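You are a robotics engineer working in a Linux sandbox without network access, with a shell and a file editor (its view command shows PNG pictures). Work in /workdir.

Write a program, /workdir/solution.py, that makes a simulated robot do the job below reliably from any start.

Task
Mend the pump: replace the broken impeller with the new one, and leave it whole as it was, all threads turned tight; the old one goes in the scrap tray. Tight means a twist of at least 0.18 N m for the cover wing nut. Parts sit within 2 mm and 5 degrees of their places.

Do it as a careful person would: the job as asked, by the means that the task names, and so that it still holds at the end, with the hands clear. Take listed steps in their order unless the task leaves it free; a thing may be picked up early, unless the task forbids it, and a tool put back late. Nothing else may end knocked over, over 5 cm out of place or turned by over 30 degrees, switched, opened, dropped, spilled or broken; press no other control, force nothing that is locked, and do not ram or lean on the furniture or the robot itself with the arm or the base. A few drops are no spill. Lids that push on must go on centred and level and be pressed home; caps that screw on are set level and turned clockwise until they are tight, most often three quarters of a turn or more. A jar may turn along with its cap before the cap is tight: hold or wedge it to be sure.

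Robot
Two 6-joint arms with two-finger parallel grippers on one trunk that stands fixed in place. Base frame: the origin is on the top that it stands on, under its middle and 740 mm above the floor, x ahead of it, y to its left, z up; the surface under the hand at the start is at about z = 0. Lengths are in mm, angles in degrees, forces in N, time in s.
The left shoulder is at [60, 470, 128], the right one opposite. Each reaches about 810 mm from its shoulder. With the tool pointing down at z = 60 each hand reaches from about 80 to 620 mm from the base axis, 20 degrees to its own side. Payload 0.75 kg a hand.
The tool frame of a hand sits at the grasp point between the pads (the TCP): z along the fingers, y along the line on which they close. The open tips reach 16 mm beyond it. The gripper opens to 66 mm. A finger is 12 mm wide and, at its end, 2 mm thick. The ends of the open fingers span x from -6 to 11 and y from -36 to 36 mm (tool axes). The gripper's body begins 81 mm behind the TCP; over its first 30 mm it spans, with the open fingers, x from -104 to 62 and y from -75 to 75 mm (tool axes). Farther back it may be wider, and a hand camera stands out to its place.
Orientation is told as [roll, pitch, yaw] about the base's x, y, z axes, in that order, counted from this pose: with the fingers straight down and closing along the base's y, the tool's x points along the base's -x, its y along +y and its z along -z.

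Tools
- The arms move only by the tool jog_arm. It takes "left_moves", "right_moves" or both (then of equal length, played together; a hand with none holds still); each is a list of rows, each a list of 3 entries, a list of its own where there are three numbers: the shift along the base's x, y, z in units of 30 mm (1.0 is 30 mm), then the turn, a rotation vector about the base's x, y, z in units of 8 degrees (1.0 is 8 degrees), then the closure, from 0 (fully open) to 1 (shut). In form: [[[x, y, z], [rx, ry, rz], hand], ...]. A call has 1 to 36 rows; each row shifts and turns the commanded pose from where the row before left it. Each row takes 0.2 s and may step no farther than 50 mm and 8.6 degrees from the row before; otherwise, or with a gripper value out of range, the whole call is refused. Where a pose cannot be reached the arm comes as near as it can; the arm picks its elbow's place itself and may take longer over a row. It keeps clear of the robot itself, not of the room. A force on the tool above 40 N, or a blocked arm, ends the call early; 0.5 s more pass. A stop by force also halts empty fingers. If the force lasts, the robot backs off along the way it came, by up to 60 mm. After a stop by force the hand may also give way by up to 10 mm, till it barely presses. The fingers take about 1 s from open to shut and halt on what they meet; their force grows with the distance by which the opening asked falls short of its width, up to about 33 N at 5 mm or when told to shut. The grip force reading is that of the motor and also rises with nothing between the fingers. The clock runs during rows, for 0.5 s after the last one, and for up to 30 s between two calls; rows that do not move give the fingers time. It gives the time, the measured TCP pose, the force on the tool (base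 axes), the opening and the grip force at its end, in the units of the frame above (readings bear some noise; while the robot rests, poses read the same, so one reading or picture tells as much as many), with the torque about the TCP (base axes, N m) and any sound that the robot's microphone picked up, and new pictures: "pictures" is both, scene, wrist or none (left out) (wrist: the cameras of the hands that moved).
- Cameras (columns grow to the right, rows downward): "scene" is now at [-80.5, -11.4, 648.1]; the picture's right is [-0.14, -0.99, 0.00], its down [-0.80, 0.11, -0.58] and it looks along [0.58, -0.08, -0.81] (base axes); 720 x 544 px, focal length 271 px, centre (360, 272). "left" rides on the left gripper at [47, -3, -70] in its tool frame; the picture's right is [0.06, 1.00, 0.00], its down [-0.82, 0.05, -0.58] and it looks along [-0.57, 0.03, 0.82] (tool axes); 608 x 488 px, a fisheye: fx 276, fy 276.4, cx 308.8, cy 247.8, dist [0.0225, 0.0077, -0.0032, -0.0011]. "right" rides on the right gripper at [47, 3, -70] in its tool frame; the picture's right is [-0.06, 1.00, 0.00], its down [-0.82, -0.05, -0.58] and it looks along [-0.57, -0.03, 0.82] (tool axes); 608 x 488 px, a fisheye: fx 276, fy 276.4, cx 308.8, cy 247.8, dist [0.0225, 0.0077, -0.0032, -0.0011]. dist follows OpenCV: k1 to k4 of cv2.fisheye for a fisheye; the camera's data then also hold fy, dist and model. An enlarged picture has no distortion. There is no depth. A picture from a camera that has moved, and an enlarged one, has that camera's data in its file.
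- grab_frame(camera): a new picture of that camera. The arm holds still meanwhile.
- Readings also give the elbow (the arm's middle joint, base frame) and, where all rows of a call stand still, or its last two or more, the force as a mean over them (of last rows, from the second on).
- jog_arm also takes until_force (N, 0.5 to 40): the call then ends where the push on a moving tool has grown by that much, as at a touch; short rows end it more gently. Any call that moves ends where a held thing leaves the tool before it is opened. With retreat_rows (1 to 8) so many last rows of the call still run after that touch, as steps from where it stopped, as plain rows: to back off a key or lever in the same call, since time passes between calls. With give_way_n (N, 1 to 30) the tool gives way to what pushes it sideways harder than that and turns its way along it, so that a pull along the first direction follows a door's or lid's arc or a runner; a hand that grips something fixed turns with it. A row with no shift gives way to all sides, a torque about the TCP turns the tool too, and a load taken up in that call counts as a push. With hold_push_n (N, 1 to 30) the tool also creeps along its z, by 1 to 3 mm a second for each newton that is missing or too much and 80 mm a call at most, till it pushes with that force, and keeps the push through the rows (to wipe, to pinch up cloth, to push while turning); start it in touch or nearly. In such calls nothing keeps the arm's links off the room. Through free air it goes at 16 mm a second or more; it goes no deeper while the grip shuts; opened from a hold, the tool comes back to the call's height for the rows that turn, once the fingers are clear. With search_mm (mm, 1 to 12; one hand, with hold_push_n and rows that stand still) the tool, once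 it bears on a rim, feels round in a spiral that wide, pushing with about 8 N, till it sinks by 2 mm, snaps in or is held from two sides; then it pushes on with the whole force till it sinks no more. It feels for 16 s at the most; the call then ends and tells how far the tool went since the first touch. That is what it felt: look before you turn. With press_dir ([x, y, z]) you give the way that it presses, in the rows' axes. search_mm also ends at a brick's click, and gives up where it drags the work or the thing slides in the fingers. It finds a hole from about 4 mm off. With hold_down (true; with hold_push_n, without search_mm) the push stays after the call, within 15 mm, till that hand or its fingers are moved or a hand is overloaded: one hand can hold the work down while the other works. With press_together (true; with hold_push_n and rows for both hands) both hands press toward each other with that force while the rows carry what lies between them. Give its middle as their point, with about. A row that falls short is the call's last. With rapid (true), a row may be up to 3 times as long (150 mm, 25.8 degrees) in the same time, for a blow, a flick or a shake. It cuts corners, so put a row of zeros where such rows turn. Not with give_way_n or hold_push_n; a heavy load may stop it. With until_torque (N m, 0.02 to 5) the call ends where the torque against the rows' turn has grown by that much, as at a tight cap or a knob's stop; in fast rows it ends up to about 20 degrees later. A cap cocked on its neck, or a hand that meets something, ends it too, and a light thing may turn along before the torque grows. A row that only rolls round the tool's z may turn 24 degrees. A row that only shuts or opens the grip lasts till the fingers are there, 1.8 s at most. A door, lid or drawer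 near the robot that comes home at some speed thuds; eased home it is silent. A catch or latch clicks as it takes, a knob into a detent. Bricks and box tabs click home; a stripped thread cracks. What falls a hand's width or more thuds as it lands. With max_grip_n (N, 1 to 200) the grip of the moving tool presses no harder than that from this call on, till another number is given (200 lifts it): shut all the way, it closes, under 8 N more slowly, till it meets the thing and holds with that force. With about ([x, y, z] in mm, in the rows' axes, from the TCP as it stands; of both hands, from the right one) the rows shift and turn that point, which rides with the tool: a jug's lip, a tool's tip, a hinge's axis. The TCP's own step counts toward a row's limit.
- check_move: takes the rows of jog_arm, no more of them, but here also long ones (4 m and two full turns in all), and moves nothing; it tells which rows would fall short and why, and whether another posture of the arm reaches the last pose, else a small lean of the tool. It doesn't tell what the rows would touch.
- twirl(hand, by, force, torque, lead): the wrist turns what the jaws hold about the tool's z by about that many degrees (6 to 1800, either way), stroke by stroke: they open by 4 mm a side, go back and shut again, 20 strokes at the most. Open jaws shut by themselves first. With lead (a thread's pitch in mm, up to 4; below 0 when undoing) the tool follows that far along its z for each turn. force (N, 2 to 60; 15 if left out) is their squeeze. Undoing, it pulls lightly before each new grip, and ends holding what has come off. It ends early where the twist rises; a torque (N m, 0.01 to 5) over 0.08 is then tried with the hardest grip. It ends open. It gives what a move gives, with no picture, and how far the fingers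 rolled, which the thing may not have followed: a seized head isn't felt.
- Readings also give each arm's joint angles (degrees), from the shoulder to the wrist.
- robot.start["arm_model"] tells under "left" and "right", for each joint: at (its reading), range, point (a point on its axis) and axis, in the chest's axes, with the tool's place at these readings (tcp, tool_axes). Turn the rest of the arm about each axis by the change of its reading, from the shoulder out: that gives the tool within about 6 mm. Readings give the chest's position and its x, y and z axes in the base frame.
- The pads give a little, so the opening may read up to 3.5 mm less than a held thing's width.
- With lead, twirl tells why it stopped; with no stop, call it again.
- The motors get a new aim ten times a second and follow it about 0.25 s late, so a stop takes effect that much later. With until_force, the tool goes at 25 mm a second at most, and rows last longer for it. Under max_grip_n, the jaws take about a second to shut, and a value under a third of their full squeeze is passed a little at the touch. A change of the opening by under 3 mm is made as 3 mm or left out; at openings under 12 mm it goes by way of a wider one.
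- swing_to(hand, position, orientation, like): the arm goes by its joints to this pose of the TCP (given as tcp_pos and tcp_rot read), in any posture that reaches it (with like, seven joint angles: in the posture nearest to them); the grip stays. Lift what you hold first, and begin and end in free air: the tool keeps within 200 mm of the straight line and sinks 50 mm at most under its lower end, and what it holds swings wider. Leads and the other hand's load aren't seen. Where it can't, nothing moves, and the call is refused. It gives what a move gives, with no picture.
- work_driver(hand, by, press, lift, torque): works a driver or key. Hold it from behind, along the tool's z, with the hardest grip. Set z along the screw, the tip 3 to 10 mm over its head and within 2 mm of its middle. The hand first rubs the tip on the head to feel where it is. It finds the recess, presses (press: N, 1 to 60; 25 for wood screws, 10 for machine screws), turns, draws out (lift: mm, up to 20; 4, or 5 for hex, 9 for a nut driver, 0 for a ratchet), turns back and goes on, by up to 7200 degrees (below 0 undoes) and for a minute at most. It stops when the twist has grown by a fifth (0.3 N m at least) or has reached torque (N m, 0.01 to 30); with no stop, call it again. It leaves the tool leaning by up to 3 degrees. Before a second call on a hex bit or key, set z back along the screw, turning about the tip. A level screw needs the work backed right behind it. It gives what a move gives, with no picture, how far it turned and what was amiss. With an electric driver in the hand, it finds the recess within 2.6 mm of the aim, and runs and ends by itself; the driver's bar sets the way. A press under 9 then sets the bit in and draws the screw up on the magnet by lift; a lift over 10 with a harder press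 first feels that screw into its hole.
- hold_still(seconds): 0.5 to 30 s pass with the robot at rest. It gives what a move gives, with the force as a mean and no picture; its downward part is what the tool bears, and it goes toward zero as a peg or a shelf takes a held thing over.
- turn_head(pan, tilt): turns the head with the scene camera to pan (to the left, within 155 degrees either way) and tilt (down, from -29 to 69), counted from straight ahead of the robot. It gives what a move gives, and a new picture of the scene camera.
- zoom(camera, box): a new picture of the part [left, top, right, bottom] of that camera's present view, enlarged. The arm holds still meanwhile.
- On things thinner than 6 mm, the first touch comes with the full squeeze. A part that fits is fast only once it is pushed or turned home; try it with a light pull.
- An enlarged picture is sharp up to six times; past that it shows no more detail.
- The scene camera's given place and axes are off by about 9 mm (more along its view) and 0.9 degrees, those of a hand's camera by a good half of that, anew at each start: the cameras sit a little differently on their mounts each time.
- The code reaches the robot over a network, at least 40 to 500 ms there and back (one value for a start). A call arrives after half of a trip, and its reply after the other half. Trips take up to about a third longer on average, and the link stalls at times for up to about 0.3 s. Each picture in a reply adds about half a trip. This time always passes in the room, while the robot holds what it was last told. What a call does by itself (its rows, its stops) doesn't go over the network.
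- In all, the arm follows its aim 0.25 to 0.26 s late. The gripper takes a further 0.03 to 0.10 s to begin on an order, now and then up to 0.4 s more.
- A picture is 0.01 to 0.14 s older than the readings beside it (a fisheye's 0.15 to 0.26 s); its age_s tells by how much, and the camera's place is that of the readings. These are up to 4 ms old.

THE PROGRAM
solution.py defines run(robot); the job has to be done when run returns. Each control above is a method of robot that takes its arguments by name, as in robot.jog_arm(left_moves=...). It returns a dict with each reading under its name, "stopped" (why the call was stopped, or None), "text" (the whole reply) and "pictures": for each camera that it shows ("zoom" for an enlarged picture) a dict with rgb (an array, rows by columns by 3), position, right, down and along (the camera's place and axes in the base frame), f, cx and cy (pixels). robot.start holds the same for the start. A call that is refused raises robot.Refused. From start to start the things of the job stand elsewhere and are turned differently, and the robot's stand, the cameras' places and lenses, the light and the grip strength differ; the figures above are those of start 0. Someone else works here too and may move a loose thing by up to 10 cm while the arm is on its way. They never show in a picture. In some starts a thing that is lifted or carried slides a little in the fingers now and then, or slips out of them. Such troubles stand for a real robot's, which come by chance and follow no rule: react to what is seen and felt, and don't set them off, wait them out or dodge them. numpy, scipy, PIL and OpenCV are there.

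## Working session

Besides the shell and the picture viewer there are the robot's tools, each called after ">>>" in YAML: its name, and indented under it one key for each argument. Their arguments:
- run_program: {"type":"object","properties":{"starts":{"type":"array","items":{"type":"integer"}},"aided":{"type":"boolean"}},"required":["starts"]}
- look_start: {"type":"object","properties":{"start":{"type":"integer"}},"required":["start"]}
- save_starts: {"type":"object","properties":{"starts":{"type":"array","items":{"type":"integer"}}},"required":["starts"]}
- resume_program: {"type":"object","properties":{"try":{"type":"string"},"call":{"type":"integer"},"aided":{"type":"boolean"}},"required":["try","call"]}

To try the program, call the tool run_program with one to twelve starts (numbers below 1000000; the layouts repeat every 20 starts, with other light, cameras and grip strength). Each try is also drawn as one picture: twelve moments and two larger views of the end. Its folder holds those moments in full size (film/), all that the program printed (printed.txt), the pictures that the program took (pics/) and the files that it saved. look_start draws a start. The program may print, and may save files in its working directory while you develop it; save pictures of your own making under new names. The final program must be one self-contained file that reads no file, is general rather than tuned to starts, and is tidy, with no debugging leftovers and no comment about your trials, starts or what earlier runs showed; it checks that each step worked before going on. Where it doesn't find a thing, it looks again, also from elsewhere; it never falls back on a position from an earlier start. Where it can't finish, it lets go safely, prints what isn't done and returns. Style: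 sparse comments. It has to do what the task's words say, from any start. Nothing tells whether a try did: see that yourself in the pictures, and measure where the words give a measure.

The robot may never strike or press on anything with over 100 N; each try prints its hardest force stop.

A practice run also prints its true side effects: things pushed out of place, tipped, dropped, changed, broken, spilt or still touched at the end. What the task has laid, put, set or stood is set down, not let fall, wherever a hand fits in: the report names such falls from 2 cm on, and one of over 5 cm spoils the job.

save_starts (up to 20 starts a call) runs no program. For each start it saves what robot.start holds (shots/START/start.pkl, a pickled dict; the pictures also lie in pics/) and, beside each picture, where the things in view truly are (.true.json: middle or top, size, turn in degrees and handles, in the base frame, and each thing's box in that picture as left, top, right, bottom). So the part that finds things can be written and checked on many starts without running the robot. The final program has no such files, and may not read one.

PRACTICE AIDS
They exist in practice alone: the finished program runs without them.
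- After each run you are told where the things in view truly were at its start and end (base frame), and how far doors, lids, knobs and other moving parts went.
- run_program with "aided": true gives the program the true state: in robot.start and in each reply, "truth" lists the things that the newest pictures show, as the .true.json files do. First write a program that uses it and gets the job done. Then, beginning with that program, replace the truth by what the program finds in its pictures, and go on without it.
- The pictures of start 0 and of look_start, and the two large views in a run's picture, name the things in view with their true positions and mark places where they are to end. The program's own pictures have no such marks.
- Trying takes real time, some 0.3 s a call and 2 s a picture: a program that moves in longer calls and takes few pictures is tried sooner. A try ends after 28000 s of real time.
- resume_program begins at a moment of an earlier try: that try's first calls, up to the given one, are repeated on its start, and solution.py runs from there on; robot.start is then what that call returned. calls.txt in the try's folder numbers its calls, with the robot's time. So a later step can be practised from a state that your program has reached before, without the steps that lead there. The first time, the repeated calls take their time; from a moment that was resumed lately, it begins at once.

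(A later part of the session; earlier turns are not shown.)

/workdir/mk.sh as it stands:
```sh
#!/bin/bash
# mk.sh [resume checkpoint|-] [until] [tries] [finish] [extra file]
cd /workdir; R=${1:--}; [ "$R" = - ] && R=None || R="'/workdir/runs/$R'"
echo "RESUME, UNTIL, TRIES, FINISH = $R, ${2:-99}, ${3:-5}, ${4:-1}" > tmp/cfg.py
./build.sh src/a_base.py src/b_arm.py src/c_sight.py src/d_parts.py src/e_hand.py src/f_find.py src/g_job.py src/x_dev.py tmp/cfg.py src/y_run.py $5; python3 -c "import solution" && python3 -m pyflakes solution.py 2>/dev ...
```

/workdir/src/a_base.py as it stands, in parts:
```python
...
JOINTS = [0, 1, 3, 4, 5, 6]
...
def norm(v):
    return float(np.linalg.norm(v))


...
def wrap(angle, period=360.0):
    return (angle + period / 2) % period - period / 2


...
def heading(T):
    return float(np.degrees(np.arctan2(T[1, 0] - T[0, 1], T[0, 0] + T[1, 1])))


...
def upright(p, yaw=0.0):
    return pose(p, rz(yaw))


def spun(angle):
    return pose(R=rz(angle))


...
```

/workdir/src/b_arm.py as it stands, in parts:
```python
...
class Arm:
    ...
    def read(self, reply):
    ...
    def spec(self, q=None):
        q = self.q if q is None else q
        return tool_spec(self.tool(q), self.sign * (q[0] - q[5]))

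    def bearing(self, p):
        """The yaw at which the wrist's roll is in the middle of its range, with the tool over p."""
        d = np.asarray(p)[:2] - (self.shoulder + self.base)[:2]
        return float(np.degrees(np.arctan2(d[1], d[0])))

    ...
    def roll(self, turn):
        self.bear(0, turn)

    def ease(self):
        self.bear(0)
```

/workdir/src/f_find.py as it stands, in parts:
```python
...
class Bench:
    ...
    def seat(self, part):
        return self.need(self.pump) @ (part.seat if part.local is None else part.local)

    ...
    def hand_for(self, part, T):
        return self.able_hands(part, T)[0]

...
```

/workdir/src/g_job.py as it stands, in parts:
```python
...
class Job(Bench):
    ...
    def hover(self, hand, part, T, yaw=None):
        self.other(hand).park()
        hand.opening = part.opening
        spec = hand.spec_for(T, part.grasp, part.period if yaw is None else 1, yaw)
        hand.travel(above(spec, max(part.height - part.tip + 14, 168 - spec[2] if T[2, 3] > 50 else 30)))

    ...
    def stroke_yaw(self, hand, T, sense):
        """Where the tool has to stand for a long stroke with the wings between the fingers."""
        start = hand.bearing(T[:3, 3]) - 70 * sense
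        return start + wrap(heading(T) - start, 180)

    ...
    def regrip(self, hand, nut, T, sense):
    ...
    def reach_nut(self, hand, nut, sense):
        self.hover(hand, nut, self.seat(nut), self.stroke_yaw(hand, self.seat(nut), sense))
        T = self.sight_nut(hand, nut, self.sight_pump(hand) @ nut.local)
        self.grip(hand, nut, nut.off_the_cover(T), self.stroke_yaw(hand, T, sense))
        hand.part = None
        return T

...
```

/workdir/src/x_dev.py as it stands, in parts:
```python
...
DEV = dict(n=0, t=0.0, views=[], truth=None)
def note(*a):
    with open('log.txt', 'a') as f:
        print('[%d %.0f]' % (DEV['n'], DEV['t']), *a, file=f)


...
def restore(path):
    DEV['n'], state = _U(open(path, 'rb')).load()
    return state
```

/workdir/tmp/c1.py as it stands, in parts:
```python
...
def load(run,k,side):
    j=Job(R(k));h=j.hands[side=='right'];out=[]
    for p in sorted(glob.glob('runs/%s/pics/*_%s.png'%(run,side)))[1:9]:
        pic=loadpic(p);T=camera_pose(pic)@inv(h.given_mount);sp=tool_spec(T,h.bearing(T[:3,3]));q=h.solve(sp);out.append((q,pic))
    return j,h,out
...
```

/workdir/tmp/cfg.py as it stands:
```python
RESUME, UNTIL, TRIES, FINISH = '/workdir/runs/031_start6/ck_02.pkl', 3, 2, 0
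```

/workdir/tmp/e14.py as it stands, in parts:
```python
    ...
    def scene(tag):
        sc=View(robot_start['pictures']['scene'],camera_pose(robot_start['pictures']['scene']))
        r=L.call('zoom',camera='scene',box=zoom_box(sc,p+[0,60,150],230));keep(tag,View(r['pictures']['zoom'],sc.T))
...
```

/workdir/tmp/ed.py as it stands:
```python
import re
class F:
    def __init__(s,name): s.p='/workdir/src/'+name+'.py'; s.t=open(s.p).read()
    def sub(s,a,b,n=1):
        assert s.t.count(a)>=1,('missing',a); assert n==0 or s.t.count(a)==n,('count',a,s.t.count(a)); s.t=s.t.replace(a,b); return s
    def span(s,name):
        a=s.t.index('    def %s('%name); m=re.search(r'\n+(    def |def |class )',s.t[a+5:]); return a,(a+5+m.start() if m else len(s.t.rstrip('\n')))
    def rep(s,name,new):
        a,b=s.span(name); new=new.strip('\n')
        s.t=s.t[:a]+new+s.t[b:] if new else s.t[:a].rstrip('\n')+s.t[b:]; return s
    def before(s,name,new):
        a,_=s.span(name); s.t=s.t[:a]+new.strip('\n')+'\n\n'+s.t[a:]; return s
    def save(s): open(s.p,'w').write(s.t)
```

>>> resume_program:
  try: "031_start6"
  call: 155

```text
start 6: the program ran to its end; ended at 478 s after 138 calls; force stops 0; side effects: none; picture: runs/032_start6/film.png
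truly, at the start (base frame, mm): drain pump middle [334.0, -55.0, 59.0], turned -109.0 degrees; new impeller middle [325.0, -250.0, 16.0], turned -90.0 degrees; pump cover middle [325.0, -52.0, 125.0], turned -109.0 degrees; cover wing nut middle [345.0, 4.0, 120.0], turned -109.0 degrees; cover wing nut middle [306.0, -109.0, 120.0], turned -109.0 degrees; scrap tray top [308.0, 183.0, 4.0], turned -119.0 degrees; scrap tray middle [308.0, 183.0, 18.0], turned -119.0 degrees; blue parts tray middle [280.0, -300.0, 8.0], turned -90.0 degrees; drain pump leaflet middle [545.0, -89.0, 133.0], turned -88.0 degrees; yellow t-shirt middle [387.0, 436.0, 34.0], its own corners (two of the hem, then the upper outer ends) [[387.0, 367.0, 2.0], [387.0, 424.0, 1.0], [480.0, 465.0, 1.0], [305.0, 377.0, 5.0]], the middle of its top edge [392.0, 527.0, 2.0], 21% lying open
truly, at the end (base frame, mm): drain pump middle [327.0, -61.0, 59.0], turned -111.0 degrees; new impeller middle [325.0, -250.0, 16.0], turned -90.0 degrees; pump cover middle [319.0, -58.0, 125.0], turned -111.0 degrees; cover wing nut middle [184.0, 181.0, 10.0], turned -63.0 degrees; cover wing nut middle [177.0, -81.0, 10.0], turned -114.0 degrees; scrap tray top [308.0, 183.0, 4.0], turned -119.0 degrees; blue parts tray middle [280.0, -300.0, 8.0], turned -90.0 degrees; yellow t-shirt middle [387.0, 436.0, 34.0], its own corners (two of the hem, then the upper outer ends) [[387.0, 367.0, 2.0], [387.0, 424.0, 1.0], [480.0, 465.0, 1.0], [305.0, 377.0, 5.0]], the middle of its top edge [392.0, 527.0, 2.0], 21% lying open; scrap tray middle [308.0, 183.0, 18.0], turned -119.0 degrees; drain pump leaflet middle [545.0, -89.0, 133.0], turned -88.0 degrees
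```

```bash
cd /workdir; ./lg 032_start6 | head -120; python3 - <<'E'
import json,glob,numpy as np
for k in range(20):
    t=json.load(open(sorted(glob.glob('shots/%d/pics/*scene.true.json'%k))[0]))
    t=t if isinstance(t,list) else t.get('things',t)
    out=[]
    for o in t:
        if o.get('name') in('cover wing nut','pump cover') and 'middle' in o:
            p=np.array(o['middle'][:2]);out.append(sorted(int(np.linalg.norm(p-[60,s*470])) for s in(1,-1)))
    print(k,out)
E
```

```text
[155 0] STEP 2 take off the wing nut wall 0
[159 276] pump 0.9 [1.42 -0.92 0.12 0.03 -0.09 1.72]
[160 276] part wing nut 0.9 [-0.01 0.07 0.35 0.22 -0.17 -0.09]
[161 279] settled 0 [0.68 -0.55 0.34 0.13 -0.09 0.13]
[164 282] settled 0 [-0. -0.18 0.33 0.15 -0.09 0.14]
[166 284] grip wing nut 14.5 [0.53 0.06 -0.64 -0.16 0. -0.14] 0
[167 286] stroke 75 14.5 [-1.4 -0.32 0.01 -0.2 0.33] -0.07 0 z 0.47
[170 291] part wing nut 0.93 [0.08 -0.4 -0.03 -0.12 -0.34 -0.19]
[171 292] trim [0. 0. 0. -0.15 0.23 0.] [0. 0. -0.03 0.16 -0.18 0.06] [0. 0.] [0. 0.]
[172 293] trim [0. 0. 0. -0.17 0.21 0.] [-0.01 0. 0.02 0.16 -0.22 -0.] [0. 0.] [0. 0.]
[173 294] trim [0. 0. 0. -0.15 0.19 0.] [-0.01 -0.01 0. 0.15 0.02 -0.01] [0. 0.] [0. 0.]
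[173 294] settled 3 [0.39 -0.25 0.17 0.63 -0.01 0.02]
[176 300] stroke 180 14.5 [-0.45 0.02 0.59 -0.36 0.25] -0.08 3 z 0.64
[179 305] part wing nut 0.94 [-0.12 -0.46 0.05 -0.05 -0.42 -2.15]
[180 306] trim [0. 0. 0. -0.15 0.4 0.49] [0.01 0.05 -0.07 0.15 -0.18 -0.29] [0. 0.] [0. 0.]
[181 307] trim [-0.09 0. 0. 0. 0.27 0.43] [-0.04 -0.05 0.03 -0.11 0.26 0.08] [0. 0.] [0. 0.]
[182 308] trim [0. 0. 0. 0.2 -0.31 0.31] [-0.01 -0.03 0. -0.01 0.03 -0.04] [0. 0.] [0. 0.]
[182 308] settled 3 [-0.03 0.05 -0.95 0.9 -0.3 -1.09]
[185 314] stroke 181 14.5 [-2.25 -0.24 0.78 -0.62 0.57] -0.09 3 z 1.19
[188 318] part wing nut 0.89 [-1.26 -1.18 0.1 -0.16 -0.34 -2.68]
[189 320] trim [0. -0.73 1.35 0.13 -1.09 0.59] [0.04 0.07 0.11 -0.03 -0.24 0.08] [0. 0.] [0. 0.]
[189 320] settled 1 [0.03 -0.43 1.06 0.6 0.02 -2.12]
[192 326] stroke 182 14.4 [-1.43 0.22 0.77 -0.66 0.33] -0.09 1 z 1.79
[195 330] part wing nut 0.87 [-0.8 -0.39 -0.06 -0.05 -0.44 -3.77]
[196 332] trim [0. -0.17 0. 0. 0.56 0.87] [0.01 0.06 -0.03 -0.1 -0.08 0.25] [-0.01 -0.01] [0.01 -0.01]
[196 332] settled 1 [-0.41 -0.36 0.24 1.04 0.2 -2.8]
[199 338] stroke 183 14.3 [-1.29 0.03 0.78 -0.34 0.52] -0.04 1 z 2.23
[202 342] part wing nut 0.92 [-0.27 -0.66 0.02 -0.05 -0.45 -4.98]
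[203 344] trim [-0.34 0. 0. 0.63 0.33 1.13] [0.09 -0.02 0.03 -0.12 0.05 -0.01] [-0.01 -0.01] [0.01 -0.01]
[203 344] settled 1 [0.3 -0.04 0.08 1.16 -0.64 -3.9]
[206 350] stroke 184 13.4 [0.1 -0.75 0.98 -0.4 0.6] -0.05 1 z 2.77
[209 354] part wing nut 0.95 [-0.84 -0.54 -0.16 0.02 -0.21 -16.16]
[210 356] trim [0. -0.9 1.37 0.29 -1.25 3.52] [0.04 0.06 -0.08 0.19 0.19 0.1] [-0.01 -0.01] [0.01 -0.01]
[211 357] trim [0. 0. 0. -0.26 0. 2.68] [-0.02 -0.07 0.06 -0.26 0.1 0.02] [-0.02 -0.] [0.02 -0.]
[212 358] trim [0. 0. 0. 0.29 -0.28 2.13] [-0.02 -0.02 0.01 -0.18 0.06 0.04] [-0.02 -0.] [0.02 -0.]
[213 359] trim [0. 0. 0. 0.22 0. 1.63] [0.01 -0. -0.02 0.15 0.03 -0.22] [-0.02 -0.] [0.02 -0.]
[213 359] settled 4 [0.55 -0.11 -0.45 0.25 -0.77 -6.05]
[216 365] stroke 195 13.4 [0.31 -0.58 0.79 -0.66 0.18] -0.05 4 z 3.12
[219 370] part wing nut 0.94 [-0.67 -0.42 -0.16 -0.01 -0.27 -14.8]
[220 372] trim [0. 0. 0. 0.15 0.29 3.27] [-0.03 0.01 -0.06 0.11 0.2 -0.37] [-0.02 -0.] [0.02 -0.]
[221 373] trim [0. 0. 0. 0. 0. 2.62] [0.01 -0. 0.01 -0.02 -0.07 -0.17] [-0.02 -0.] [0.02 -0.]
[222 374] trim [0. 0. 0. 0. 0. 2.09] [-0.02 -0. -0.03 0.01 0.03 -0.14] [-0.02 -0.] [0.02 -0.]
[223 375] trim [0. 0. 0. 0. 0. 1.66] [0.01 -0.01 -0. -0.01 -0.02 -0.06] [-0.02 -0.] [0.02 -0.]
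[223 375] settled 4 [0.07 -0.12 -0.74 0.71 -1.06 -6.07]
[226 381] stroke 195 13.4 [-0.41 -0.55 0.97 -0.66 0.3] -0.04 4 z 3.50
[229 386] part wing nut 0.96 [-0.73 -0.64 0.06 -0.03 -0.28 -14.87]
[230 388] trim [0. -0.77 1.35 0. -1.23 3.28] [0.04 0.13 -0.14 0.03 0.09 -0.15] [-0.02 -0.] [0.02 -0.]
[231 389] trim [0. 0. 0. 0. 0. 2.58] [-0.03 -0.21 0.28 0.05 -0.22 -0.01] [-0.03 0.01] [0.03 0.01]
[232 390] trim [0. 0. 0. 0. 0. 2.] [0. 0.02 -0.07 -0.01 0.05 -0.09] [-0.03 0.01] [0.03 0.01]
[233 391] trim [0. 0. 0. 0. 0. 1.59] [-0.01 -0.01 -0.01 0.03 0.01 0.2] [-0.03 0.01] [0.03 0.01]
[233 391] settled 4 [0.19 -0.11 -0.3 0.11 -0.75 -5.51]
[236 396] stroke 196 13.4 [0.11 -0.56 0.85 -0.4 0.03] -0.05 4 z 4.10
[239 401] part wing nut 0.93 [-0.76 -0.42 -0.15 0.01 -0.22 -15.23]
[240 403] trim [0. 0. 0. 0. 0.65 3.3] [-0.02 0.02 -0.04 -0.02 -0.19 0.29] [-0.03 0.01] [0.03 0.01]
[241 404] trim [0. 0. 0. 0.12 0.24 2.53] [-0.01 0. -0.04 -0.11 0.09 -0.14] [-0.03 0.01] [0.03 0.01]
[242 405] trim [0. 0. 0. 0.12 0. 2.02] [0.03 -0.01 0.02 -0.15 -0.02 0.1] [-0.03 0.01] [0.03 0.01]
[243 406] trim [0. 0. 0. 0. 0. 1.56] [0. -0. -0.01 -0. 0.02 -0.06] [-0.03 0.01] [0.03 0.01]
[243 406] settled 4 [-0.25 0.28 -0.89 0.57 -0.84 -5.69]
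[246 412] stroke 195 13.4 [-1.66 -0.55 0.83 -0.39 0.13] -0.04 4 z 4.49
[249 417] part wing nut 0.93 [-1.23 -1.22 0. 0.04 -0.2 -15.89]
[250 419] trim [0. -0.16 0.52 0. 0. 3.47] [0.01 0.05 -0.06 0.1 -0. -0.07] [-0.03 0.01] [0.03 0.01]
[251 420] trim [0. 0. 0. 0. 0. 2.74] [-0.02 -0.02 0.02 -0.01 0.02 -0.05] [-0.04 0.02] [0.04 0.02]
[252 421] trim [0. 0. 0. 0. 0. 2.15] [-0.02 -0.02 0.01 0.05 -0.03 -0.21] [-0.04 0.02] [0.04 0.02]
[253 422] trim [0. 0. 0. 0. 0. 1.72] [0. -0.02 -0.02 -0.02 -0.02 -0.12] [-0.04 0.02] [0.04 0.02]
[253 422] settled 4 [-0.29 -0.21 -0.46 0.48 -0.91 -6.3]
[256 428] stroke 195 13.4 [-0.33 -0.24 1.04 -0.47 0.27] -0.04 4 z 5.04
[257 429] tug 0.17 [0.05 0.75 1.25 0.19 -0.09 0.15] [-0.9 0.8 -14.3]
[261 434] part wing nut 0.95 [-0.98 -0.61 -0.28 -0.07 -0.28 -15.11]
[262 436] trim [0. -0.58 1.42 0. -1.49 3.32] [0.01 0.06 -0.04 0. 0.02 -0.27] [-0.04 0.02] [0.04 0.02]
[263 437] trim [0. 0. 0. 0. 0. 2.64] [-0.03 -0.16 0.17 0.03 -0.13 0.1] [-0.04 0.02] [0.04 0.02]
[264 438] trim [0. 0. 0. 0. 0. 2.02] [-0. -0. -0.03 -0.02 0.03 -0.02] [-0.04 0.02] [0.04 0.02]
[265 439] trim [0. 0. 0. 0. 0. 1.59] [-0.03 -0.02 -0.01 0.04 0.01 0.15] [-0.04 0.02] [0.04 0.02]
[265 439] settled 4 [-0.12 0.31 -0.45 0.19 -0.69 -5.56]
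[268 445] stroke 195 13.4 [-1.05 -0.69 0.68 -0.46 0.21] -0.07 4 z 5.29
[269 446] tug 0.15 [0.09 0.63 1.07 0.17 0.02 0.29] [0.7 1.6 -11.7]
[273 452] part wing nut 0.92 [-1.03 -1.13 0.34 0.02 -0.26 -15.65]
[274 454] trim [0. 0. 0.29 0. 0. 3.33] [-0.02 0. 0.39 0.01 -0.16 0.36] [-0.04 0.02] [0.04 0.02]
[275 455] trim [0. -0.21 0. 0. -0.44 2.56] [0.06 0.04 -0.03 -0.15 0.02 0.14] [-0.04 -0.02] [0.04 -0.02]
[276 456] trim [0. 0. 0. 0.11 0. 1.97] [-0.03 -0.09 0.02 0.1 -0.03 0.04] [-0.05 -0.02] [0.05 -0.02]
[276 456] settled 3 [-0.05 -0.16 -0.51 0.24 -0.69 -6.96]
[281 464] stroke 194 14.3 [-0.24 0.61 0.42 0.01 -0.1] -0.04 3 z 6.17
[282 465] tug 1.04 [-0.28 0.37 7.2 0.81 -0.57 0.41] [0.5 1.9 -4.5]
[283 466] tug 1.08 [0.52 1.47 14.78 1.73 -1.17 0.42] [1.1 0.3 -4.9]
[286 470] held wing nut 0.99 [-0.51 0. 1.19 0.29 -0.9 8.94] width 14.3
[287 472] settled 0 [-0.42 -0.11 0.23 0.16 0.17 0.19]
[289 474] lay wing nut [-0.23 0.5 -1.13 0.01 0.16 0.19]
[293 478] part wing nut 0.92 [-0.23 0.18 -1.16 0.2 0.29 0.12]
[293 478] END wall 300
0 []
1 []
2 []
3 []
4 []
5 []
6 []
7 []
8 []
9 []
10 []
11 []
12 []
13 []
14 []
15 []
16 []
17 []
18 []
19 []
```

```bash
cd /workdir; cat > tmp/e_roll.py <<'E'


def run(robot):
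    job, k = restore(RESUME); job.link.robot._robot = robot
    for h in job.hands: h.read(robot.start)
    nut = job.nuts[1]; h = job.hand_for(nut, job.seat(nut))
    yaw = job.stroke_yaw(h, job.seat(nut), 1)
    job.hover(h, nut, job.seat(nut), yaw); b = h.bearing(job.seat(nut)[:3, 3])
    h.roll(b - 90 - h.spec()[5]); h.ease()
    def step(tag, f):
        q, s = h.q, h.spec(); f(); r = DEV['last']
        note(tag, h.q - q, (h.spec() - s)[:5], 'raw', h.q - np.array(r[h.side + '_joint angles'])[JOINTS], h.force)
    for k in range(8): step('free', lambda: h.roll(180 * (-1) ** k))
    for k in range(6): step('free60', lambda: h.roll(60 * (-1) ** (k // 3)))
    T = job.reach_nut(h, nut, 1)
    step('held', lambda: h.roll(b + 90 - h.spec()[5]))
    for k in range(3):
        T = job.regrip(h, nut, T @ spun(wrap(h.spec()[5] - heading(T), 180)), 1)
        step('held', lambda: h.roll(180))
    for k in range(3):
        T = job.regrip(h, nut, T @ spun(wrap(h.spec()[5] - heading(T), 180)), 1)
        for i in range(4): step('held45', lambda: h.roll(45))
    job.regrip(h, nut, T @ spun(wrap(h.spec()[5] - heading(T), 180)), 1)
E
python3 - <<'E'
import sys;sys.path.insert(0,'tmp')
from ed import F
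f=F('b_arm'); f.sub("0.1 * np.eye(use.sum())","0.004 * np.eye(use.sum())").sub("cost = ((e - J @ x) ** 2).sum() + noise[use].sum()","cost = ((e - J @ x) ** 2).sum() + noise[use].sum() + 0.004 * x @ x").save()
f=F('g_job'); f.sub("within=(0.8, 1.1, 1.3, 6), tries=6","within=(0.8, 1.1, 1.3, 2.5), tries=6")
f.sub("        T = T @ upright((0, 0, turned / 360), turned)\n","        T = T @ upright((0, 0, turned / 360), wrap(hand.spec()[5] - heading(T), 180))\n")
f.sub("self.regrip(hand, nut, T @ spun(wrap(hand.spec()[5] - heading(T), 180)), -1)","self.regrip(hand, nut, T, -1)").save()
E
./mk.sh 031_start6/ck_02.pkl 3 2 0 tmp/e_roll.py; python3 -c "
import json,glob
t=json.load(open(sorted(glob.glob('shots/5/pics/*scene.true.json'))[0]));print(str(t)[:600])"
```

```text
{'time_s': 0.0, 'things': [{'name': 'drain pump', 'centre': [347.0, 42.0, 59.0], 'size': [160.0, 138.0, 118.0], 'yaw': -97.0, 'tilt': 0, 'foot_top_z': [0.0, 118.0], 'box': [276, 197, 360, 280]}, {'name': 'new impeller', 'centre': [395.0, -167.0, 16.0], 'size': [56.0, 56.0, 24.0], 'yaw': -93.0, 'tilt': 0, 'foot_top_z': [4.0, 28.0], 'box': [404, 216, 430, 238]}, {'name': 'pump cover', 'centre': [338.0, 43.0, 125.0], 'size': [140.0, 86.0, 40.0], 'yaw': -97.0, 'tilt': 0, 'foot_top_z': [105.0, 145.0], 'box': [276, 201, 353, 241]}, {'name': 'cover wing nut', 'centre': [345.0, 103.0, 120.0], 'size': 
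```

>>> resume_program:
  try: "031_start6"
  call: 155

```text
start 6: the program ran to its end; ended at 427 s after 95 calls; force stops 0; side effects: pump nut is still touched; picture: runs/033_start6/film.png
truly, at the start (base frame, mm): drain pump middle [334.0, -55.0, 59.0], turned -109.0 degrees; new impeller middle [325.0, -250.0, 16.0], turned -90.0 degrees; pump cover middle [325.0, -52.0, 125.0], turned -109.0 degrees; cover wing nut middle [345.0, 4.0, 120.0], turned -109.0 degrees; cover wing nut middle [306.0, -109.0, 120.0], turned -109.0 degrees; scrap tray top [308.0, 183.0, 4.0], turned -119.0 degrees; scrap tray middle [308.0, 183.0, 18.0], turned -119.0 degrees; blue parts tray middle [280.0, -300.0, 8.0], turned -90.0 degrees; drain pump leaflet middle [545.0, -89.0, 133.0], turned -88.0 degrees; yellow t-shirt middle [387.0, 436.0, 34.0], its own corners (two of the hem, then the upper outer ends) [[387.0, 367.0, 2.0], [387.0, 424.0, 1.0], [480.0, 465.0, 1.0], [305.0, 377.0, 5.0]], the middle of its top edge [392.0, 527.0, 2.0], 21% lying open
truly, at the end (base frame, mm): drain pump middle [332.0, -53.0, 59.0], turned -108.0 degrees; new impeller middle [325.0, -250.0, 16.0], turned -90.0 degrees; lint screen middle [324.0, -50.0, 112.0], turned -108.0 degrees; pump cover middle [324.0, -50.0, 125.0], turned -108.0 degrees; cover wing nut middle [184.0, 181.0, 10.0], turned -63.0 degrees; cover wing nut middle [306.0, -108.0, 123.0], turned -43.0 degrees; scrap tray top [308.0, 183.0, 4.0], turned -119.0 degrees; blue parts tray middle [280.0, -300.0, 8.0], turned -90.0 degrees; drain pump leaflet middle [545.0, -89.0, 133.0], turned -88.0 degrees; yellow t-shirt middle [387.0, 436.0, 34.0], its own corners (two of the hem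, then the upper outer ends) [[387.0, 367.0, 2.0], [387.0, 424.0, 1.0], [480.0, 465.0, 1.0], [305.0, 377.0, 5.0]], the middle of its top edge [392.0, 527.0, 2.0], 21% lying open; scrap tray middle [308.0, 183.0, 18.0], turned -119.0 degrees
```

```bash
cd /workdir; ./lg 033_start6 0 99 trim
```

```text
[160 282] free [-0.02 -0.01 -0.03 -0.09 0.06 -179.74] [0.11 -0.21 0.21 -0.02 0.01] raw [-0.02 0.03 -0.01 -0.02 -0.04 0.03] [-2.9 -4. -2.6]
[161 285] free [0.03 -0.01 -0.02 -0.05 0.01 180.16] [0.18 -0.04 0.16 -0.06 -0.13] raw [0.02 0.02 -0.03 0.04 -0.03 -0.01] [-0.6 -1.3 -0.9]
[162 289] free [-0.04 -0.05 -0.02 -0.17 -0.01 -179.61] [0.58 -0.28 0.47 0.02 -0.11] raw [-0.02 -0.02 -0.05 -0.04 -0.04 -0.02] [2.2 1.4 1.6]
[163 292] free [0. 0. -0.06 0.01 0.04 179.76] [0.24 -0. 0.29 -0.03 -0.08] raw [-0.02 -0.02 -0.01 -0.02 0. 0.03] [-2.9 -3. -2.3]
[164 295] free [0.02 -0.04 0.02 -0.16 -0.02 -179.8] [0.1 -0.12 0.21 0. -0.08] raw [-0. -0.06 0.01 0.02 -0.02 -0.07] [1.6 2.3 -0.4]
[165 299] free [-0. -0.02 0.01 0.01 -0.11 179.96] [0.4 0.14 0.11 0.05 -0.13] raw [-0.01 0.02 0.02 0.03 -0.03 -0.01] [-0.6 -1.8 -2.2]
[166 302] free [-0.02 0.01 -0.04 0.04 -0.1 -180.01] [0.07 0.57 0.17 0.19 0.04] raw [-0.03 0.02 -0.02 -0.03 -0.03 -0.02] [-2.1 -2.3 -2.5]
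[167 305] free [0.01 0. -0.08 0. -0.11 179.9] [0.52 0.5 0.4 0.1 -0.17] raw [-0.02 0.03 -0. -0.03 -0.04 -0.02] [1.3 3.6 1.1]
[168 307] free60 [-0.02 -0.02 0.02 0.01 0.05 -59.84] [-0.02 -0.16 0.08 0.02 0.03] raw [-0.04 0. 0.02 -0.02 0.01 -0.06] [-1.9 -2.8 -1.5]
[169 309] free60 [0.03 -0. -0.01 -0.07 -0.12 -59.72] [0.16 0.46 0.1 0.11 -0.1] raw [-0.01 -0. 0. 0.01 -0.02 0.02] [3.2 4.4 3.]
[170 310] free60 [-0. -0.01 0.01 -0.05 0.02 -59.73] [-0.01 -0.28 -0.01 -0.07 0.01] raw [-0.01 -0.01 0.02 -0.04 0. -0.01] [2.9 4. 2.]
[171 312] free60 [0.01 -0.01 0.01 -0.03 0.04 59.88] [0. -0.1 0.07 -0.03 -0.05] raw [0. -0.02 0.03 0.03 0.05 -0.03] [0.6 -0.7 -1.1]
[172 314] free60 [0.02 -0.01 -0.02 -0.06 -0.05 60.12] [0.32 0.09 0.21 0.01 -0.13] raw [0.02 -0.04 0.01 -0.03 -0.01 -0.01] [0.6 1.1 -0.7]
[173 316] free60 [-0. -0.02 0.02 0.06 0.11 59.81] [-0.43 -0.44 0.02 -0.11 0.12] raw [0.01 0.04 0.03 0.03 0.01 0.01] [-2.6 -2.2 -1.3]
[175 319] pump 0.9 [1.49 -1.06 0.3 0.07 -0.05 1.69]
[176 319] part wing nut 0.9 [-0.01 0.14 0.35 0.28 -0.12 -0.01]
[177 321] settled 0 [-0.52 0.93 0.21 0.35 0.06 -0.12]
[180 324] settled 0 [-0.13 0.01 0.39 0.32 0.06 -0.18]
[182 327] grip wing nut 14.5 [0.35 0.01 -0.37 -0.29 -0.11 0.17] 0
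[183 329] held [0.08 0.03 -0.03 0.07 0.28 -74.68] [-1.33 -0.32 -0.06 -0.21 0.27] raw [-0.01 0.03 -0.02 0.01 -0.04 -0.01] [-1.5 -1.5 -0.3]
[186 334] part wing nut 0.93 [0.15 -0.32 0.16 -0.06 -0.37 -0.53]
[187 335] settled 1 [-0.42 -0.64 -0.18 0.55 0.28 -0.32]
[190 341] held [0.23 0.13 -0.34 0.1 0.74 -179.9] [-2.53 0.44 0.72 -0.34 0.45] raw [-0.04 0.03 0.01 -0.01 0.01 -0.] [-1.2 1.9 2.7]
[193 346] part wing nut 0.9 [-0.54 -0.76 0.22 -0.02 -0.44 -2.07]
[198 351] settled 5 [0.03 -0.42 -0.48 1.02 -0.12 0.05]
[201 357] held [0.07 0.17 -0.38 -0. 0.55 -179.82] [-0.73 0.32 0.7 -0.23 0.25] raw [-0.03 0.06 0.02 -0. -0.03 -0.] [2. 4. 8.1]
[204 361] part wing nut 0.95 [-0.21 -0.37 0.43 -0.07 -0.37 -2.4]
[206 364] settled 2 [-0.01 -0.75 0.46 1.17 -0.84 0.09]
[209 370] held [0.03 -0.02 -0.02 -0. 0.02 -180.04] [-0.4 0.3 0.28 0.08 0.06] raw [0.03 0.01 0.01 0.01 -0.01 -0.04] [0. 1. -0.3]
[212 374] part wing nut 0.93 [0.07 -0.05 0.67 -0.25 -0.31 -0.35]
[216 379] settled 4 [-0.15 -0.1 -0.41 1.33 -0.73 -0.]
[219 382] held45 [0.04 -0.02 0.03 0.01 -0.15 -44.53] [-0.06 0.61 -0.03 0.15 -0.08] raw [0.04 0.04 0.02 0.02 0.01 0.] [-0.7 0.5 -0.1]
[220 384] held45 [0.04 0.01 -0.03 0.05 -0.01 -44.79] [-0.34 0.48 0.09 0.08 0.04] raw [-0.02 0.05 -0.02 -0.03 0. 0.01] [-2.8 -2.9 -0.1]
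[221 386] held45 [0.03 0.02 -0.03 0.07 0.11 -44.8] [-0.61 0.11 0.03 -0.03 0.14] raw [0.01 -0.03 0.05 -0.05 0.01 0.01] [-2.4 -3.1 0.]
[222 387] held45 [0.01 0. -0.08 0.08 0.18 -44.8] [-0.55 -0.06 0.39 -0.06 0.15] raw [0.02 -0.03 -0.03 0.03 -0.01 0.02] [-2.6 -2.6 0.8]
[225 392] part wing nut 0.92 [-0.06 0.2 0.75 -0.17 -0.37 -0.47]
[227 394] settled 2 [0.02 0.04 0.56 0.26 0.24 0.13]
[230 398] held45 [0.01 0. -0.03 -0.01 -0.02 -44.54] [0.08 0.28 0.1 0.06 -0.04] raw [0.04 0.03 0.02 -0.01 -0.01 -0.02] [1.5 2.3 2.2]
[231 400] held45 [0.01 0. -0.04 0.07 -0.05 -44.69] [-0.1 0.57 0.21 0.15 0.03] raw [0.05 0.03 -0.03 0.06 -0.06 -0.02] [0.7 1.4 0.1]
[232 402] held45 [-0. 0. -0. 0.06 0.02 -44.86] [-0.29 0.09 -0. 0.03 0.09] raw [0.05 0.03 -0.03 0.02 -0.04 0.02] [0.5 -0.7 0.9]
[233 403] held45 [0. -0.06 0.05 -0. 0.05 -44.51] [-0.31 -0.4 0.18 -0.05 0.06] raw [-0.05 -0.03 0.02 0.02 0.01 0.01] [0. 0.9 1.6]
[236 408] part wing nut 0.92 [0.03 -0.27 0.18 -0.17 -0.33 -0.13]
[238 410] settled 2 [-0.43 -0.13 -0.21 0.13 0.42 0.05]
[241 414] held45 [0.02 0.01 -0.04 0.03 -0.1 -44.53] [0.1 0.67 0.12 0.15 -0.06] raw [-0.05 0.03 0.04 -0.05 0.01 0.] [1.9 2.2 -0.3]
[242 416] held45 [0.05 -0. 0. 0.06 -0.09 -44.62] [-0.37 0.69 -0. 0.14 0.01] raw [0. 0.03 0.04 0.01 0.02 -0.02] [1.2 2.6 0.]
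[243 417] held45 [0.01 0.01 -0.04 0.1 0.09 -44.52] [-0.54 0.17 0.1 0.01 0.15] raw [0.02 0.05 0. 0.01 0.01 -0.04] [-2.1 -3.8 0.3]
[244 419] held45 [0.01 -0.05 0. 0.06 0.13 -44.52] [-0.59 -0.26 0.39 -0.04 0.12] raw [0.03 -0.01 0.01 -0.02 0.03 -0.06] [0.4 1.2 2.]
[247 424] part wing nut 0.95 [-0.08 0.1 0.55 -0.23 -0.3 0.04]
[248 425] settled 1 [0.64 -0.32 -0.67 0.09 0.25 -0.1]
```

```bash
cd /workdir; ls; cat mk.sh; wc -l src/*.py; ls runs | tail -8
```

```text
b.sh
build.sh
lg
mk.sh
old
pics
runs
shots
solution.py
src
start0
tmp
#!/bin/bash
# mk.sh [resume checkpoint|-] [until] [tries] [finish] [extra file]
cd /workdir; R=${1:--}; [ "$R" = - ] && R=None || R="'/workdir/runs/$R'"
echo "RESUME, UNTIL, TRIES, FINISH = $R, ${2:-99}, ${3:-5}, ${4:-1}" > tmp/cfg.py
./build.sh src/a_base.py src/b_arm.py src/c_sight.py src/d_parts.py src/e_hand.py src/f_find.py src/g_job.py src/x_dev.py tmp/cfg.py src/y_run.py $5; python3 -c "import solution" && python3 -m pyflakes solution.py 2>/dev/null | head
  104 src/a_base.py
  241 src/b_arm.py
  279 src/c_sight.py
  199 src/d_parts.py
   94 src/dev.py
  202 src/e_hand.py
  179 src/f_find.py
  459 src/g_job.py
   21 src/kin0.py
  104 src/vis0.py
   69 src/x_dev.py
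   20 src/y_run.py
 1971 total
028_start6
029_start5
030_start3
030_start8
031_start5
031_start6
032_start6
033_start6
```

```bash
cd /workdir; cat src/a_base.py src/b_arm.py
```

```text
import itertools

import cv2
import numpy as np
from scipy.optimize import least_squares
from scipy.spatial import ConvexHull
from scipy.spatial.transform import Rotation as Rot

DOWN = np.diag([-1.0, 1.0, -1.0])
JOINTS = [0, 1, 3, 4, 5, 6]
GOOD = 0.55


class Failed(Exception):
    pass


class Stopped(Failed):
    pass


def norm(v):
    return float(np.linalg.norm(v))


def unit(v):
    return np.asarray(v, float) / (norm(v) + 1e-12)


def wrap(angle, period=360.0):
    return (angle + period / 2) % period - period / 2


def rot(vector):
    return cv2.Rodrigues(np.radians(np.asarray(vector, float)))[0]


def rotvec(R):
    return Rot.from_matrix(R).as_rotvec(degrees=True)


def rz(angle):
    return rot([0, 0, angle])


def turn_onto(a, b):
    axis = np.cross(unit(a), unit(b))
    return rot(unit(axis) * np.degrees(np.arctan2(norm(axis), unit(a) @ unit(b))))


def pose(p=(0, 0, 0), R=None):
    T = np.eye(4)
    T[:3, 3] = p
    if R is not None:
        T[:3, :3] = R
    return T


def up(dz):
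    return pose((0, 0, dz))


def inv(T):
    return pose(-T[:3, :3].T @ T[:3, 3], T[:3, :3].T)


def apply(T, points):
    return np.asarray(points, float) @ T[:3, :3].T + T[:3, 3]


def nudge(x):
    return pose(x[:3], rot(x[3:]))


def gap(A, B):
    return np.r_[A[:3, 3] - B[:3, 3], rotvec(A[:3, :3] @ B[:3, :3].T)]


def heading(T):
    return float(np.degrees(np.arctan2(T[1, 0] - T[0, 1], T[0, 0] + T[1, 1])))


def lean(T):
    return float(np.degrees(np.arccos(np.clip(T[2, 2], -1, 1))))


def upright(p, yaw=0.0):
    return pose(p, rz(yaw))


def spun(angle):
    return pose(R=rz(angle))


def levelled(T, pivot=0.0):
    """The same pose without its lean, which is taken out about a point on its axis."""
    return upright(apply(T, [0, 0, pivot]) - [0, 0, pivot], heading(T))


def nearest_rotation(M):
    u, _, v = np.linalg.svd(M)
    return u @ v


from a_base import *

class Chain:
    def __init__(self, model, chest):
        self.at = np.array(model['at'])[JOINTS]
        self.points = np.array(model['point'])[JOINTS] + chest
        self.axes = np.array([unit(model['axis'][j]) for j in JOINTS])
        self.home = pose(np.array(model['tcp']) + chest, nearest_rotation(np.array(model['tool_axes']).T))

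    def walk(self, q):
        T, axes, points = np.eye(4), [], []
        for axis, point, angle in zip(self.axes, self.points, q - self.at):
            axes.append(T[:3, :3] @ axis)
            points.append(apply(T, point))
            R = rot(axis * angle)
            T = T @ pose(point - R @ point, R)
        return T @ self.home, np.array(axes), np.array(points)

    def forward(self, q):
        return self.walk(q)[0]

    def jacobian(self, q, tip=(0, 0, 0)):
        T, axes, points = self.walk(q)
        return np.vstack([np.radians(np.cross(axes, apply(T, tip) - points).T), axes.T])

    def inverse(self, T, q):
        q, weight = np.array(q, float), np.array([1, 1, 1, 5, 5, 5.0])
        for _ in range(40):
            J = self.jacobian(q) * weight[:, None]
            step = np.linalg.solve(J.T @ J + 0.005 * np.eye(6), J.T @ (weight * gap(T, self.forward(q))))
            q += step * min(1, 20 / (np.abs(step).max() + 1e-9))
            if np.abs(step).max() < 2e-3:
                break
        return q


def tool_pose(spec):
    """A spec is [x, y, z, lean about x, lean about y, yaw]; its yaw counts whole turns."""
    return pose(spec[:3], rot([spec[3], spec[4], 0]) @ rz(spec[5]) @ DOWN)


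def tool_spec(T, near_yaw):
    tilt = turn_onto([0, 0, -1], T[:3, 2])
    yaw = heading(tilt.T @ T[:3, :3] @ DOWN)
    return np.r_[T[:3, 3], rotvec(tilt)[:2], near_yaw + wrap(yaw - near_yaw)]


def above(spec, height):
    return np.r_[spec[:2], spec[2] + height, spec[3:]]


class Arm:
    """One arm, driven by joint angles with its sag and friction fed forward."""

    JITTER = np.array([0.06, 0.12, 0.15, 0.11, 0.17, 0.14])
    STIFFNESS = np.array([2.3, 3.8, 6.4, 0.9, 1.5, 0.3])
    REACH = 601.0
    ROLL = 168.0

    def __init__(self, link, side):
        self.link, self.side = link, side
        start = link.robot.start
        self.chain = Chain(start['arm_model'][side], np.array([0, 0, round(start['chest position'][2])]))
        self.sign = np.sign(self.chain.axes[0, 2])
        self.shoulder = self.chain.points[1]
        self.offsets, self.base = np.zeros(6), np.zeros(3)
        self.read(start)
        self.aim, self.opening = None, 66
        self.extra_sag, self.extra_friction = np.zeros(6), np.zeros(6)

    def read(self, reply):
        R = Rot.from_euler('xyz', reply[self.side + '_tcp_rot'], degrees=True).as_matrix()
        self.reported = pose(reply[self.side + '_tcp_pos'], R @ DOWN)
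        angles = np.array(reply[self.side + '_joint angles'])[JOINTS]
        fine = np.linalg.solve(self._normal(angles), self._weighted(angles).T @ (
            gap(self.reported, self.chain.forward(angles)) * [10, 10, 10, 25, 25, 25]))
        self.q = angles + fine
        self.width = reply[self.side + '_gripper_width']
        self.force = np.array(reply.get(self.side + '_mean force', reply[self.side + '_ft_force']))
        self.moment = np.array(reply[self.side + '_moment'])

    def _weighted(self, q):
        return self.chain.jacobian(q) * np.array([10, 10, 10, 25, 25, 25.0])[:, None]

    def _normal(self, q):
        J = self._weighted(q)
        return J.T @ J + 400 * np.eye(6)

    def tool(self, q=None):
        return pose(self.base) @ self.chain.forward((self.q if q is None else q) + self.offsets)

    def spec(self, q=None):
        q = self.q if q is None else q
        return tool_spec(self.tool(q), self.sign * (q[0] - q[5]))

    def bearing(self, p):
        """The yaw at which the wrist's roll is in the middle of its range, with the tool over p."""
        d = np.asarray(p)[:2] - (self.shoulder + self.base)[:2]
        return float(np.degrees(np.arctan2(d[1], d[0])))

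    def stretch(self, spec):
        T = tool_pose(spec)
        wrist = self.chain.walk(self.q)[2][4]
        return norm(apply(T, [0, 0, -norm(wrist - self.chain.forward(self.q)[:3, 3])]) - self.base - self.shoulder)

    def solve(self, spec, seed=None):
        seed = np.array(self.q if seed is None else seed)
        seed[0] = self.sign * self.bearing(spec)
        seed[5] = seed[0] - self.sign * spec[5]
        seed[2] = max(seed[2], 30)
        return self.chain.inverse(pose(-self.base) @ tool_pose(spec), seed + self.offsets) - self.offsets

    def reaches(self, spec, margin=0.0):
        if self.stretch(spec) > 612:
            return False
        q = self.solve(spec)
        points = self.chain.walk(q)[2]
        return (norm(gap(self.tool(q), tool_pose(spec))) < 0.3 and norm(points[4] - points[1]) < self.REACH - margin
                and q[2] > 12 and abs(q[5]) < self.ROLL + 3 and -100 < q[4] < 123 and -95 < q[1] < 66)

    def within_reach(self, spec):
        """The same place, with the tool leaning outward as far as the arm's length asks for."""
        out = rz(self.bearing(spec)) @ [0, -1, 0]
        for angle in range(0, 41, 2):
            leaning = np.asarray(spec, float) + np.r_[0, 0, 0, angle * out[:2], 0]
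            if self.stretch(leaning) < self.REACH:
                return leaning
        raise Failed('the %s arm does not reach that far' % self.side)

    def aim_for(self, q, sense=0.0):
        """The joints' aims at which the arm comes to rest at q; sense is the way in which each joint goes there."""
        T, _, points = self.chain.walk(q)
        elbow, wrist, tip = ([points[2], points[4], T[:3, 3]] - points[1]) @ rz(self.sign * q[0])[:, 0] / 1000
        sag = [0, -0.78 * elbow - 1.78 * wrist - 0.71 * tip, -0.38, 0, 0.8 * (wrist - tip), 0]
        friction = [0.18, 0.47 + 1.54 * wrist, 0.45, 0.17, 0.22, 0.2]
        return q + sag + self.extra_sag + sense * (friction + self.extra_friction)

    def order(self, name, aim, **arguments):
        self.aim = None
        stopped = self.link.call(name, **arguments)['stopped']
        if stopped:
            raise Stopped(stopped)
        self.aim = aim

    def jump(self, aims):
        T = self.chain.forward(aims)
        self.order('swing_to', T, hand=self.side, position=T[:3, 3].tolist(), like=np.insert(aims, 2, 0).tolist(),
                   orientation=Rot.from_matrix(T[:3, :3] @ DOWN).as_euler('xyz', degrees=True).tolist())

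    def play(self, poses):
        """Sends the poses as rows."""
        if self.aim is None:
            self.ease()
        poses = [self.aim] + poses
        steps = [gap(B, A) for A, B in zip(poses, poses[1:])] + [np.zeros(6)]
        rows = [[(d[:3] / 30).tolist(), (d[3:] / 8).tolist(), max(0.0, 1 - float(self.opening) / 66)] for d in steps]
        for k in range(0, len(rows), 36):
            self.order('jog_arm', poses[:k + 37][-1], **{self.side + '_moves': rows[k:k + 36]},
                       rapid=len(rows) > 1, pictures='none')

    def jaws(self, width):
        self.opening = width
        self.play([])

    def go(self, *specs):
        """A quick, rough move along straight lines."""
        here, q, poses = self.spec(), self.q, []
        for spec in specs:
            d = spec - here
            n = int(max(norm(d[:3]) / 28, norm(d[3:]) / 18)) + 1
            for k in range(1, n + 1):
                last, q = q, self.solve(here + d * k / n, q)
                poses.append(self.chain.forward(self.aim_for(q, np.clip(5 * (q - last), -1, 1))))
            here = here + d
        self.play(poses + poses[-1:])

    def shift(self, q, learn=False):
        """An exact move by the joints; those with nowhere to go rest in the middle of their friction."""
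        sense = np.sign(q - self.q) * (np.abs(q - self.q) > 0.02)
        before = self.q
        self.jump(self.aim_for(q, sense))
        if learn:
            note('trim', q - before, self.q - q, self.extra_sag[1:3], self.extra_friction[1:3])
            short = 0.1 * np.clip(q - self.q, -0.4, 0.4)
            self.extra_sag += short * np.abs(sense)
            self.extra_friction += short * sense

    def move(self, spec):
        self.shift(self.solve(self.within_reach(spec)))

    def glide(self, spec):
        """An exact and straight move: the friction is taken up first, so that all joints start together."""
        here, spec, sense = self.spec(), self.within_reach(spec), np.zeros(6)
        n = int(norm(spec[:3] - here[:3]) / 20) + 1
        for k in range(1, n + 1):
            q = self.solve(here + (spec - here) * k / n)
            last, sense = sense, np.clip(5 * (q - self.q), -1, 1)
            if np.abs(sense - last)[1:3].max() > 0.8:
                self.jump(self.aim_for(self.q, 0.8 * sense))
            self.jump(self.aim_for(q, sense))

    def settle(self, spec, tip=(0, 0, 0), within=(0.4, 1.0, 0.7, 1.0), tries=10):
        """Trims the pose with as few joints as help; within: sideways, height, lean, yaw."""
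        goal = tool_pose(spec) @ pose(tip)
        scale = np.array(within, float)[[0, 0, 1, 2, 2, 3]]
        for k in range(tries + 1):
            e = gap(goal, self.tool() @ pose(tip)) / scale
            miss = max(norm(e[:2]), abs(e[2]), norm(e[3:5]), abs(e[5]))
            if k > 2 and norm(e[:3] * scale[:3]) > 5:
                raise Failed('the %s arm is held back' % self.side)
            if miss < 1 + 0.06 * k or k == tries:
                self.trims = k
                note('settled', k, e * scale)
                return miss
            J = self.chain.jacobian(self.q + self.offsets, tip) / scale[:, None]
            noise = ((J * self.JITTER) ** 2).sum(0)
            best, step = np.inf, None
            for use in itertools.product((False, True), repeat=6):
                use = np.array(use)
                if use.any():
                    x = np.zeros(6)
                    x[use] = np.linalg.solve(J[:, use].T @ J[:, use] + 0.004 * np.eye(use.sum()), J[:, use].T @ e)
                    cost = ((e - J @ x) ** 2).sum() + noise[use].sum() + 0.004 * x @ x
                    if cost < best:
                        best, step = cost, x
            self.shift(self.q + step, learn=True)

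    def bear(self, force, turn=0.0, tip=(0, 0, 0)):
        """Pulls up with this force (presses down if it is negative) and turns the last joint, counter-clockwise seen
        from above. Returns the share by which the tool has yielded, 1 being as far as in free air."""
        lever, height = np.degrees(self.chain.jacobian(self.q + self.offsets, tip)[2]) / 1000, self.spec()[2]
        effort, spin = force * lever / self.STIFFNESS, np.r_[np.zeros(5), -self.sign * turn]
        self.jump(self.aim_for(self.q + spin, np.clip(10 * lever * np.sign(force) + spin, -1, 1)) + effort)
        return (self.spec()[2] - height) / (1000 * np.radians(lever) @ effort) if force else 0.0

    def roll(self, turn):
        self.bear(0, turn)

    def ease(self):
        self.bear(0)
```

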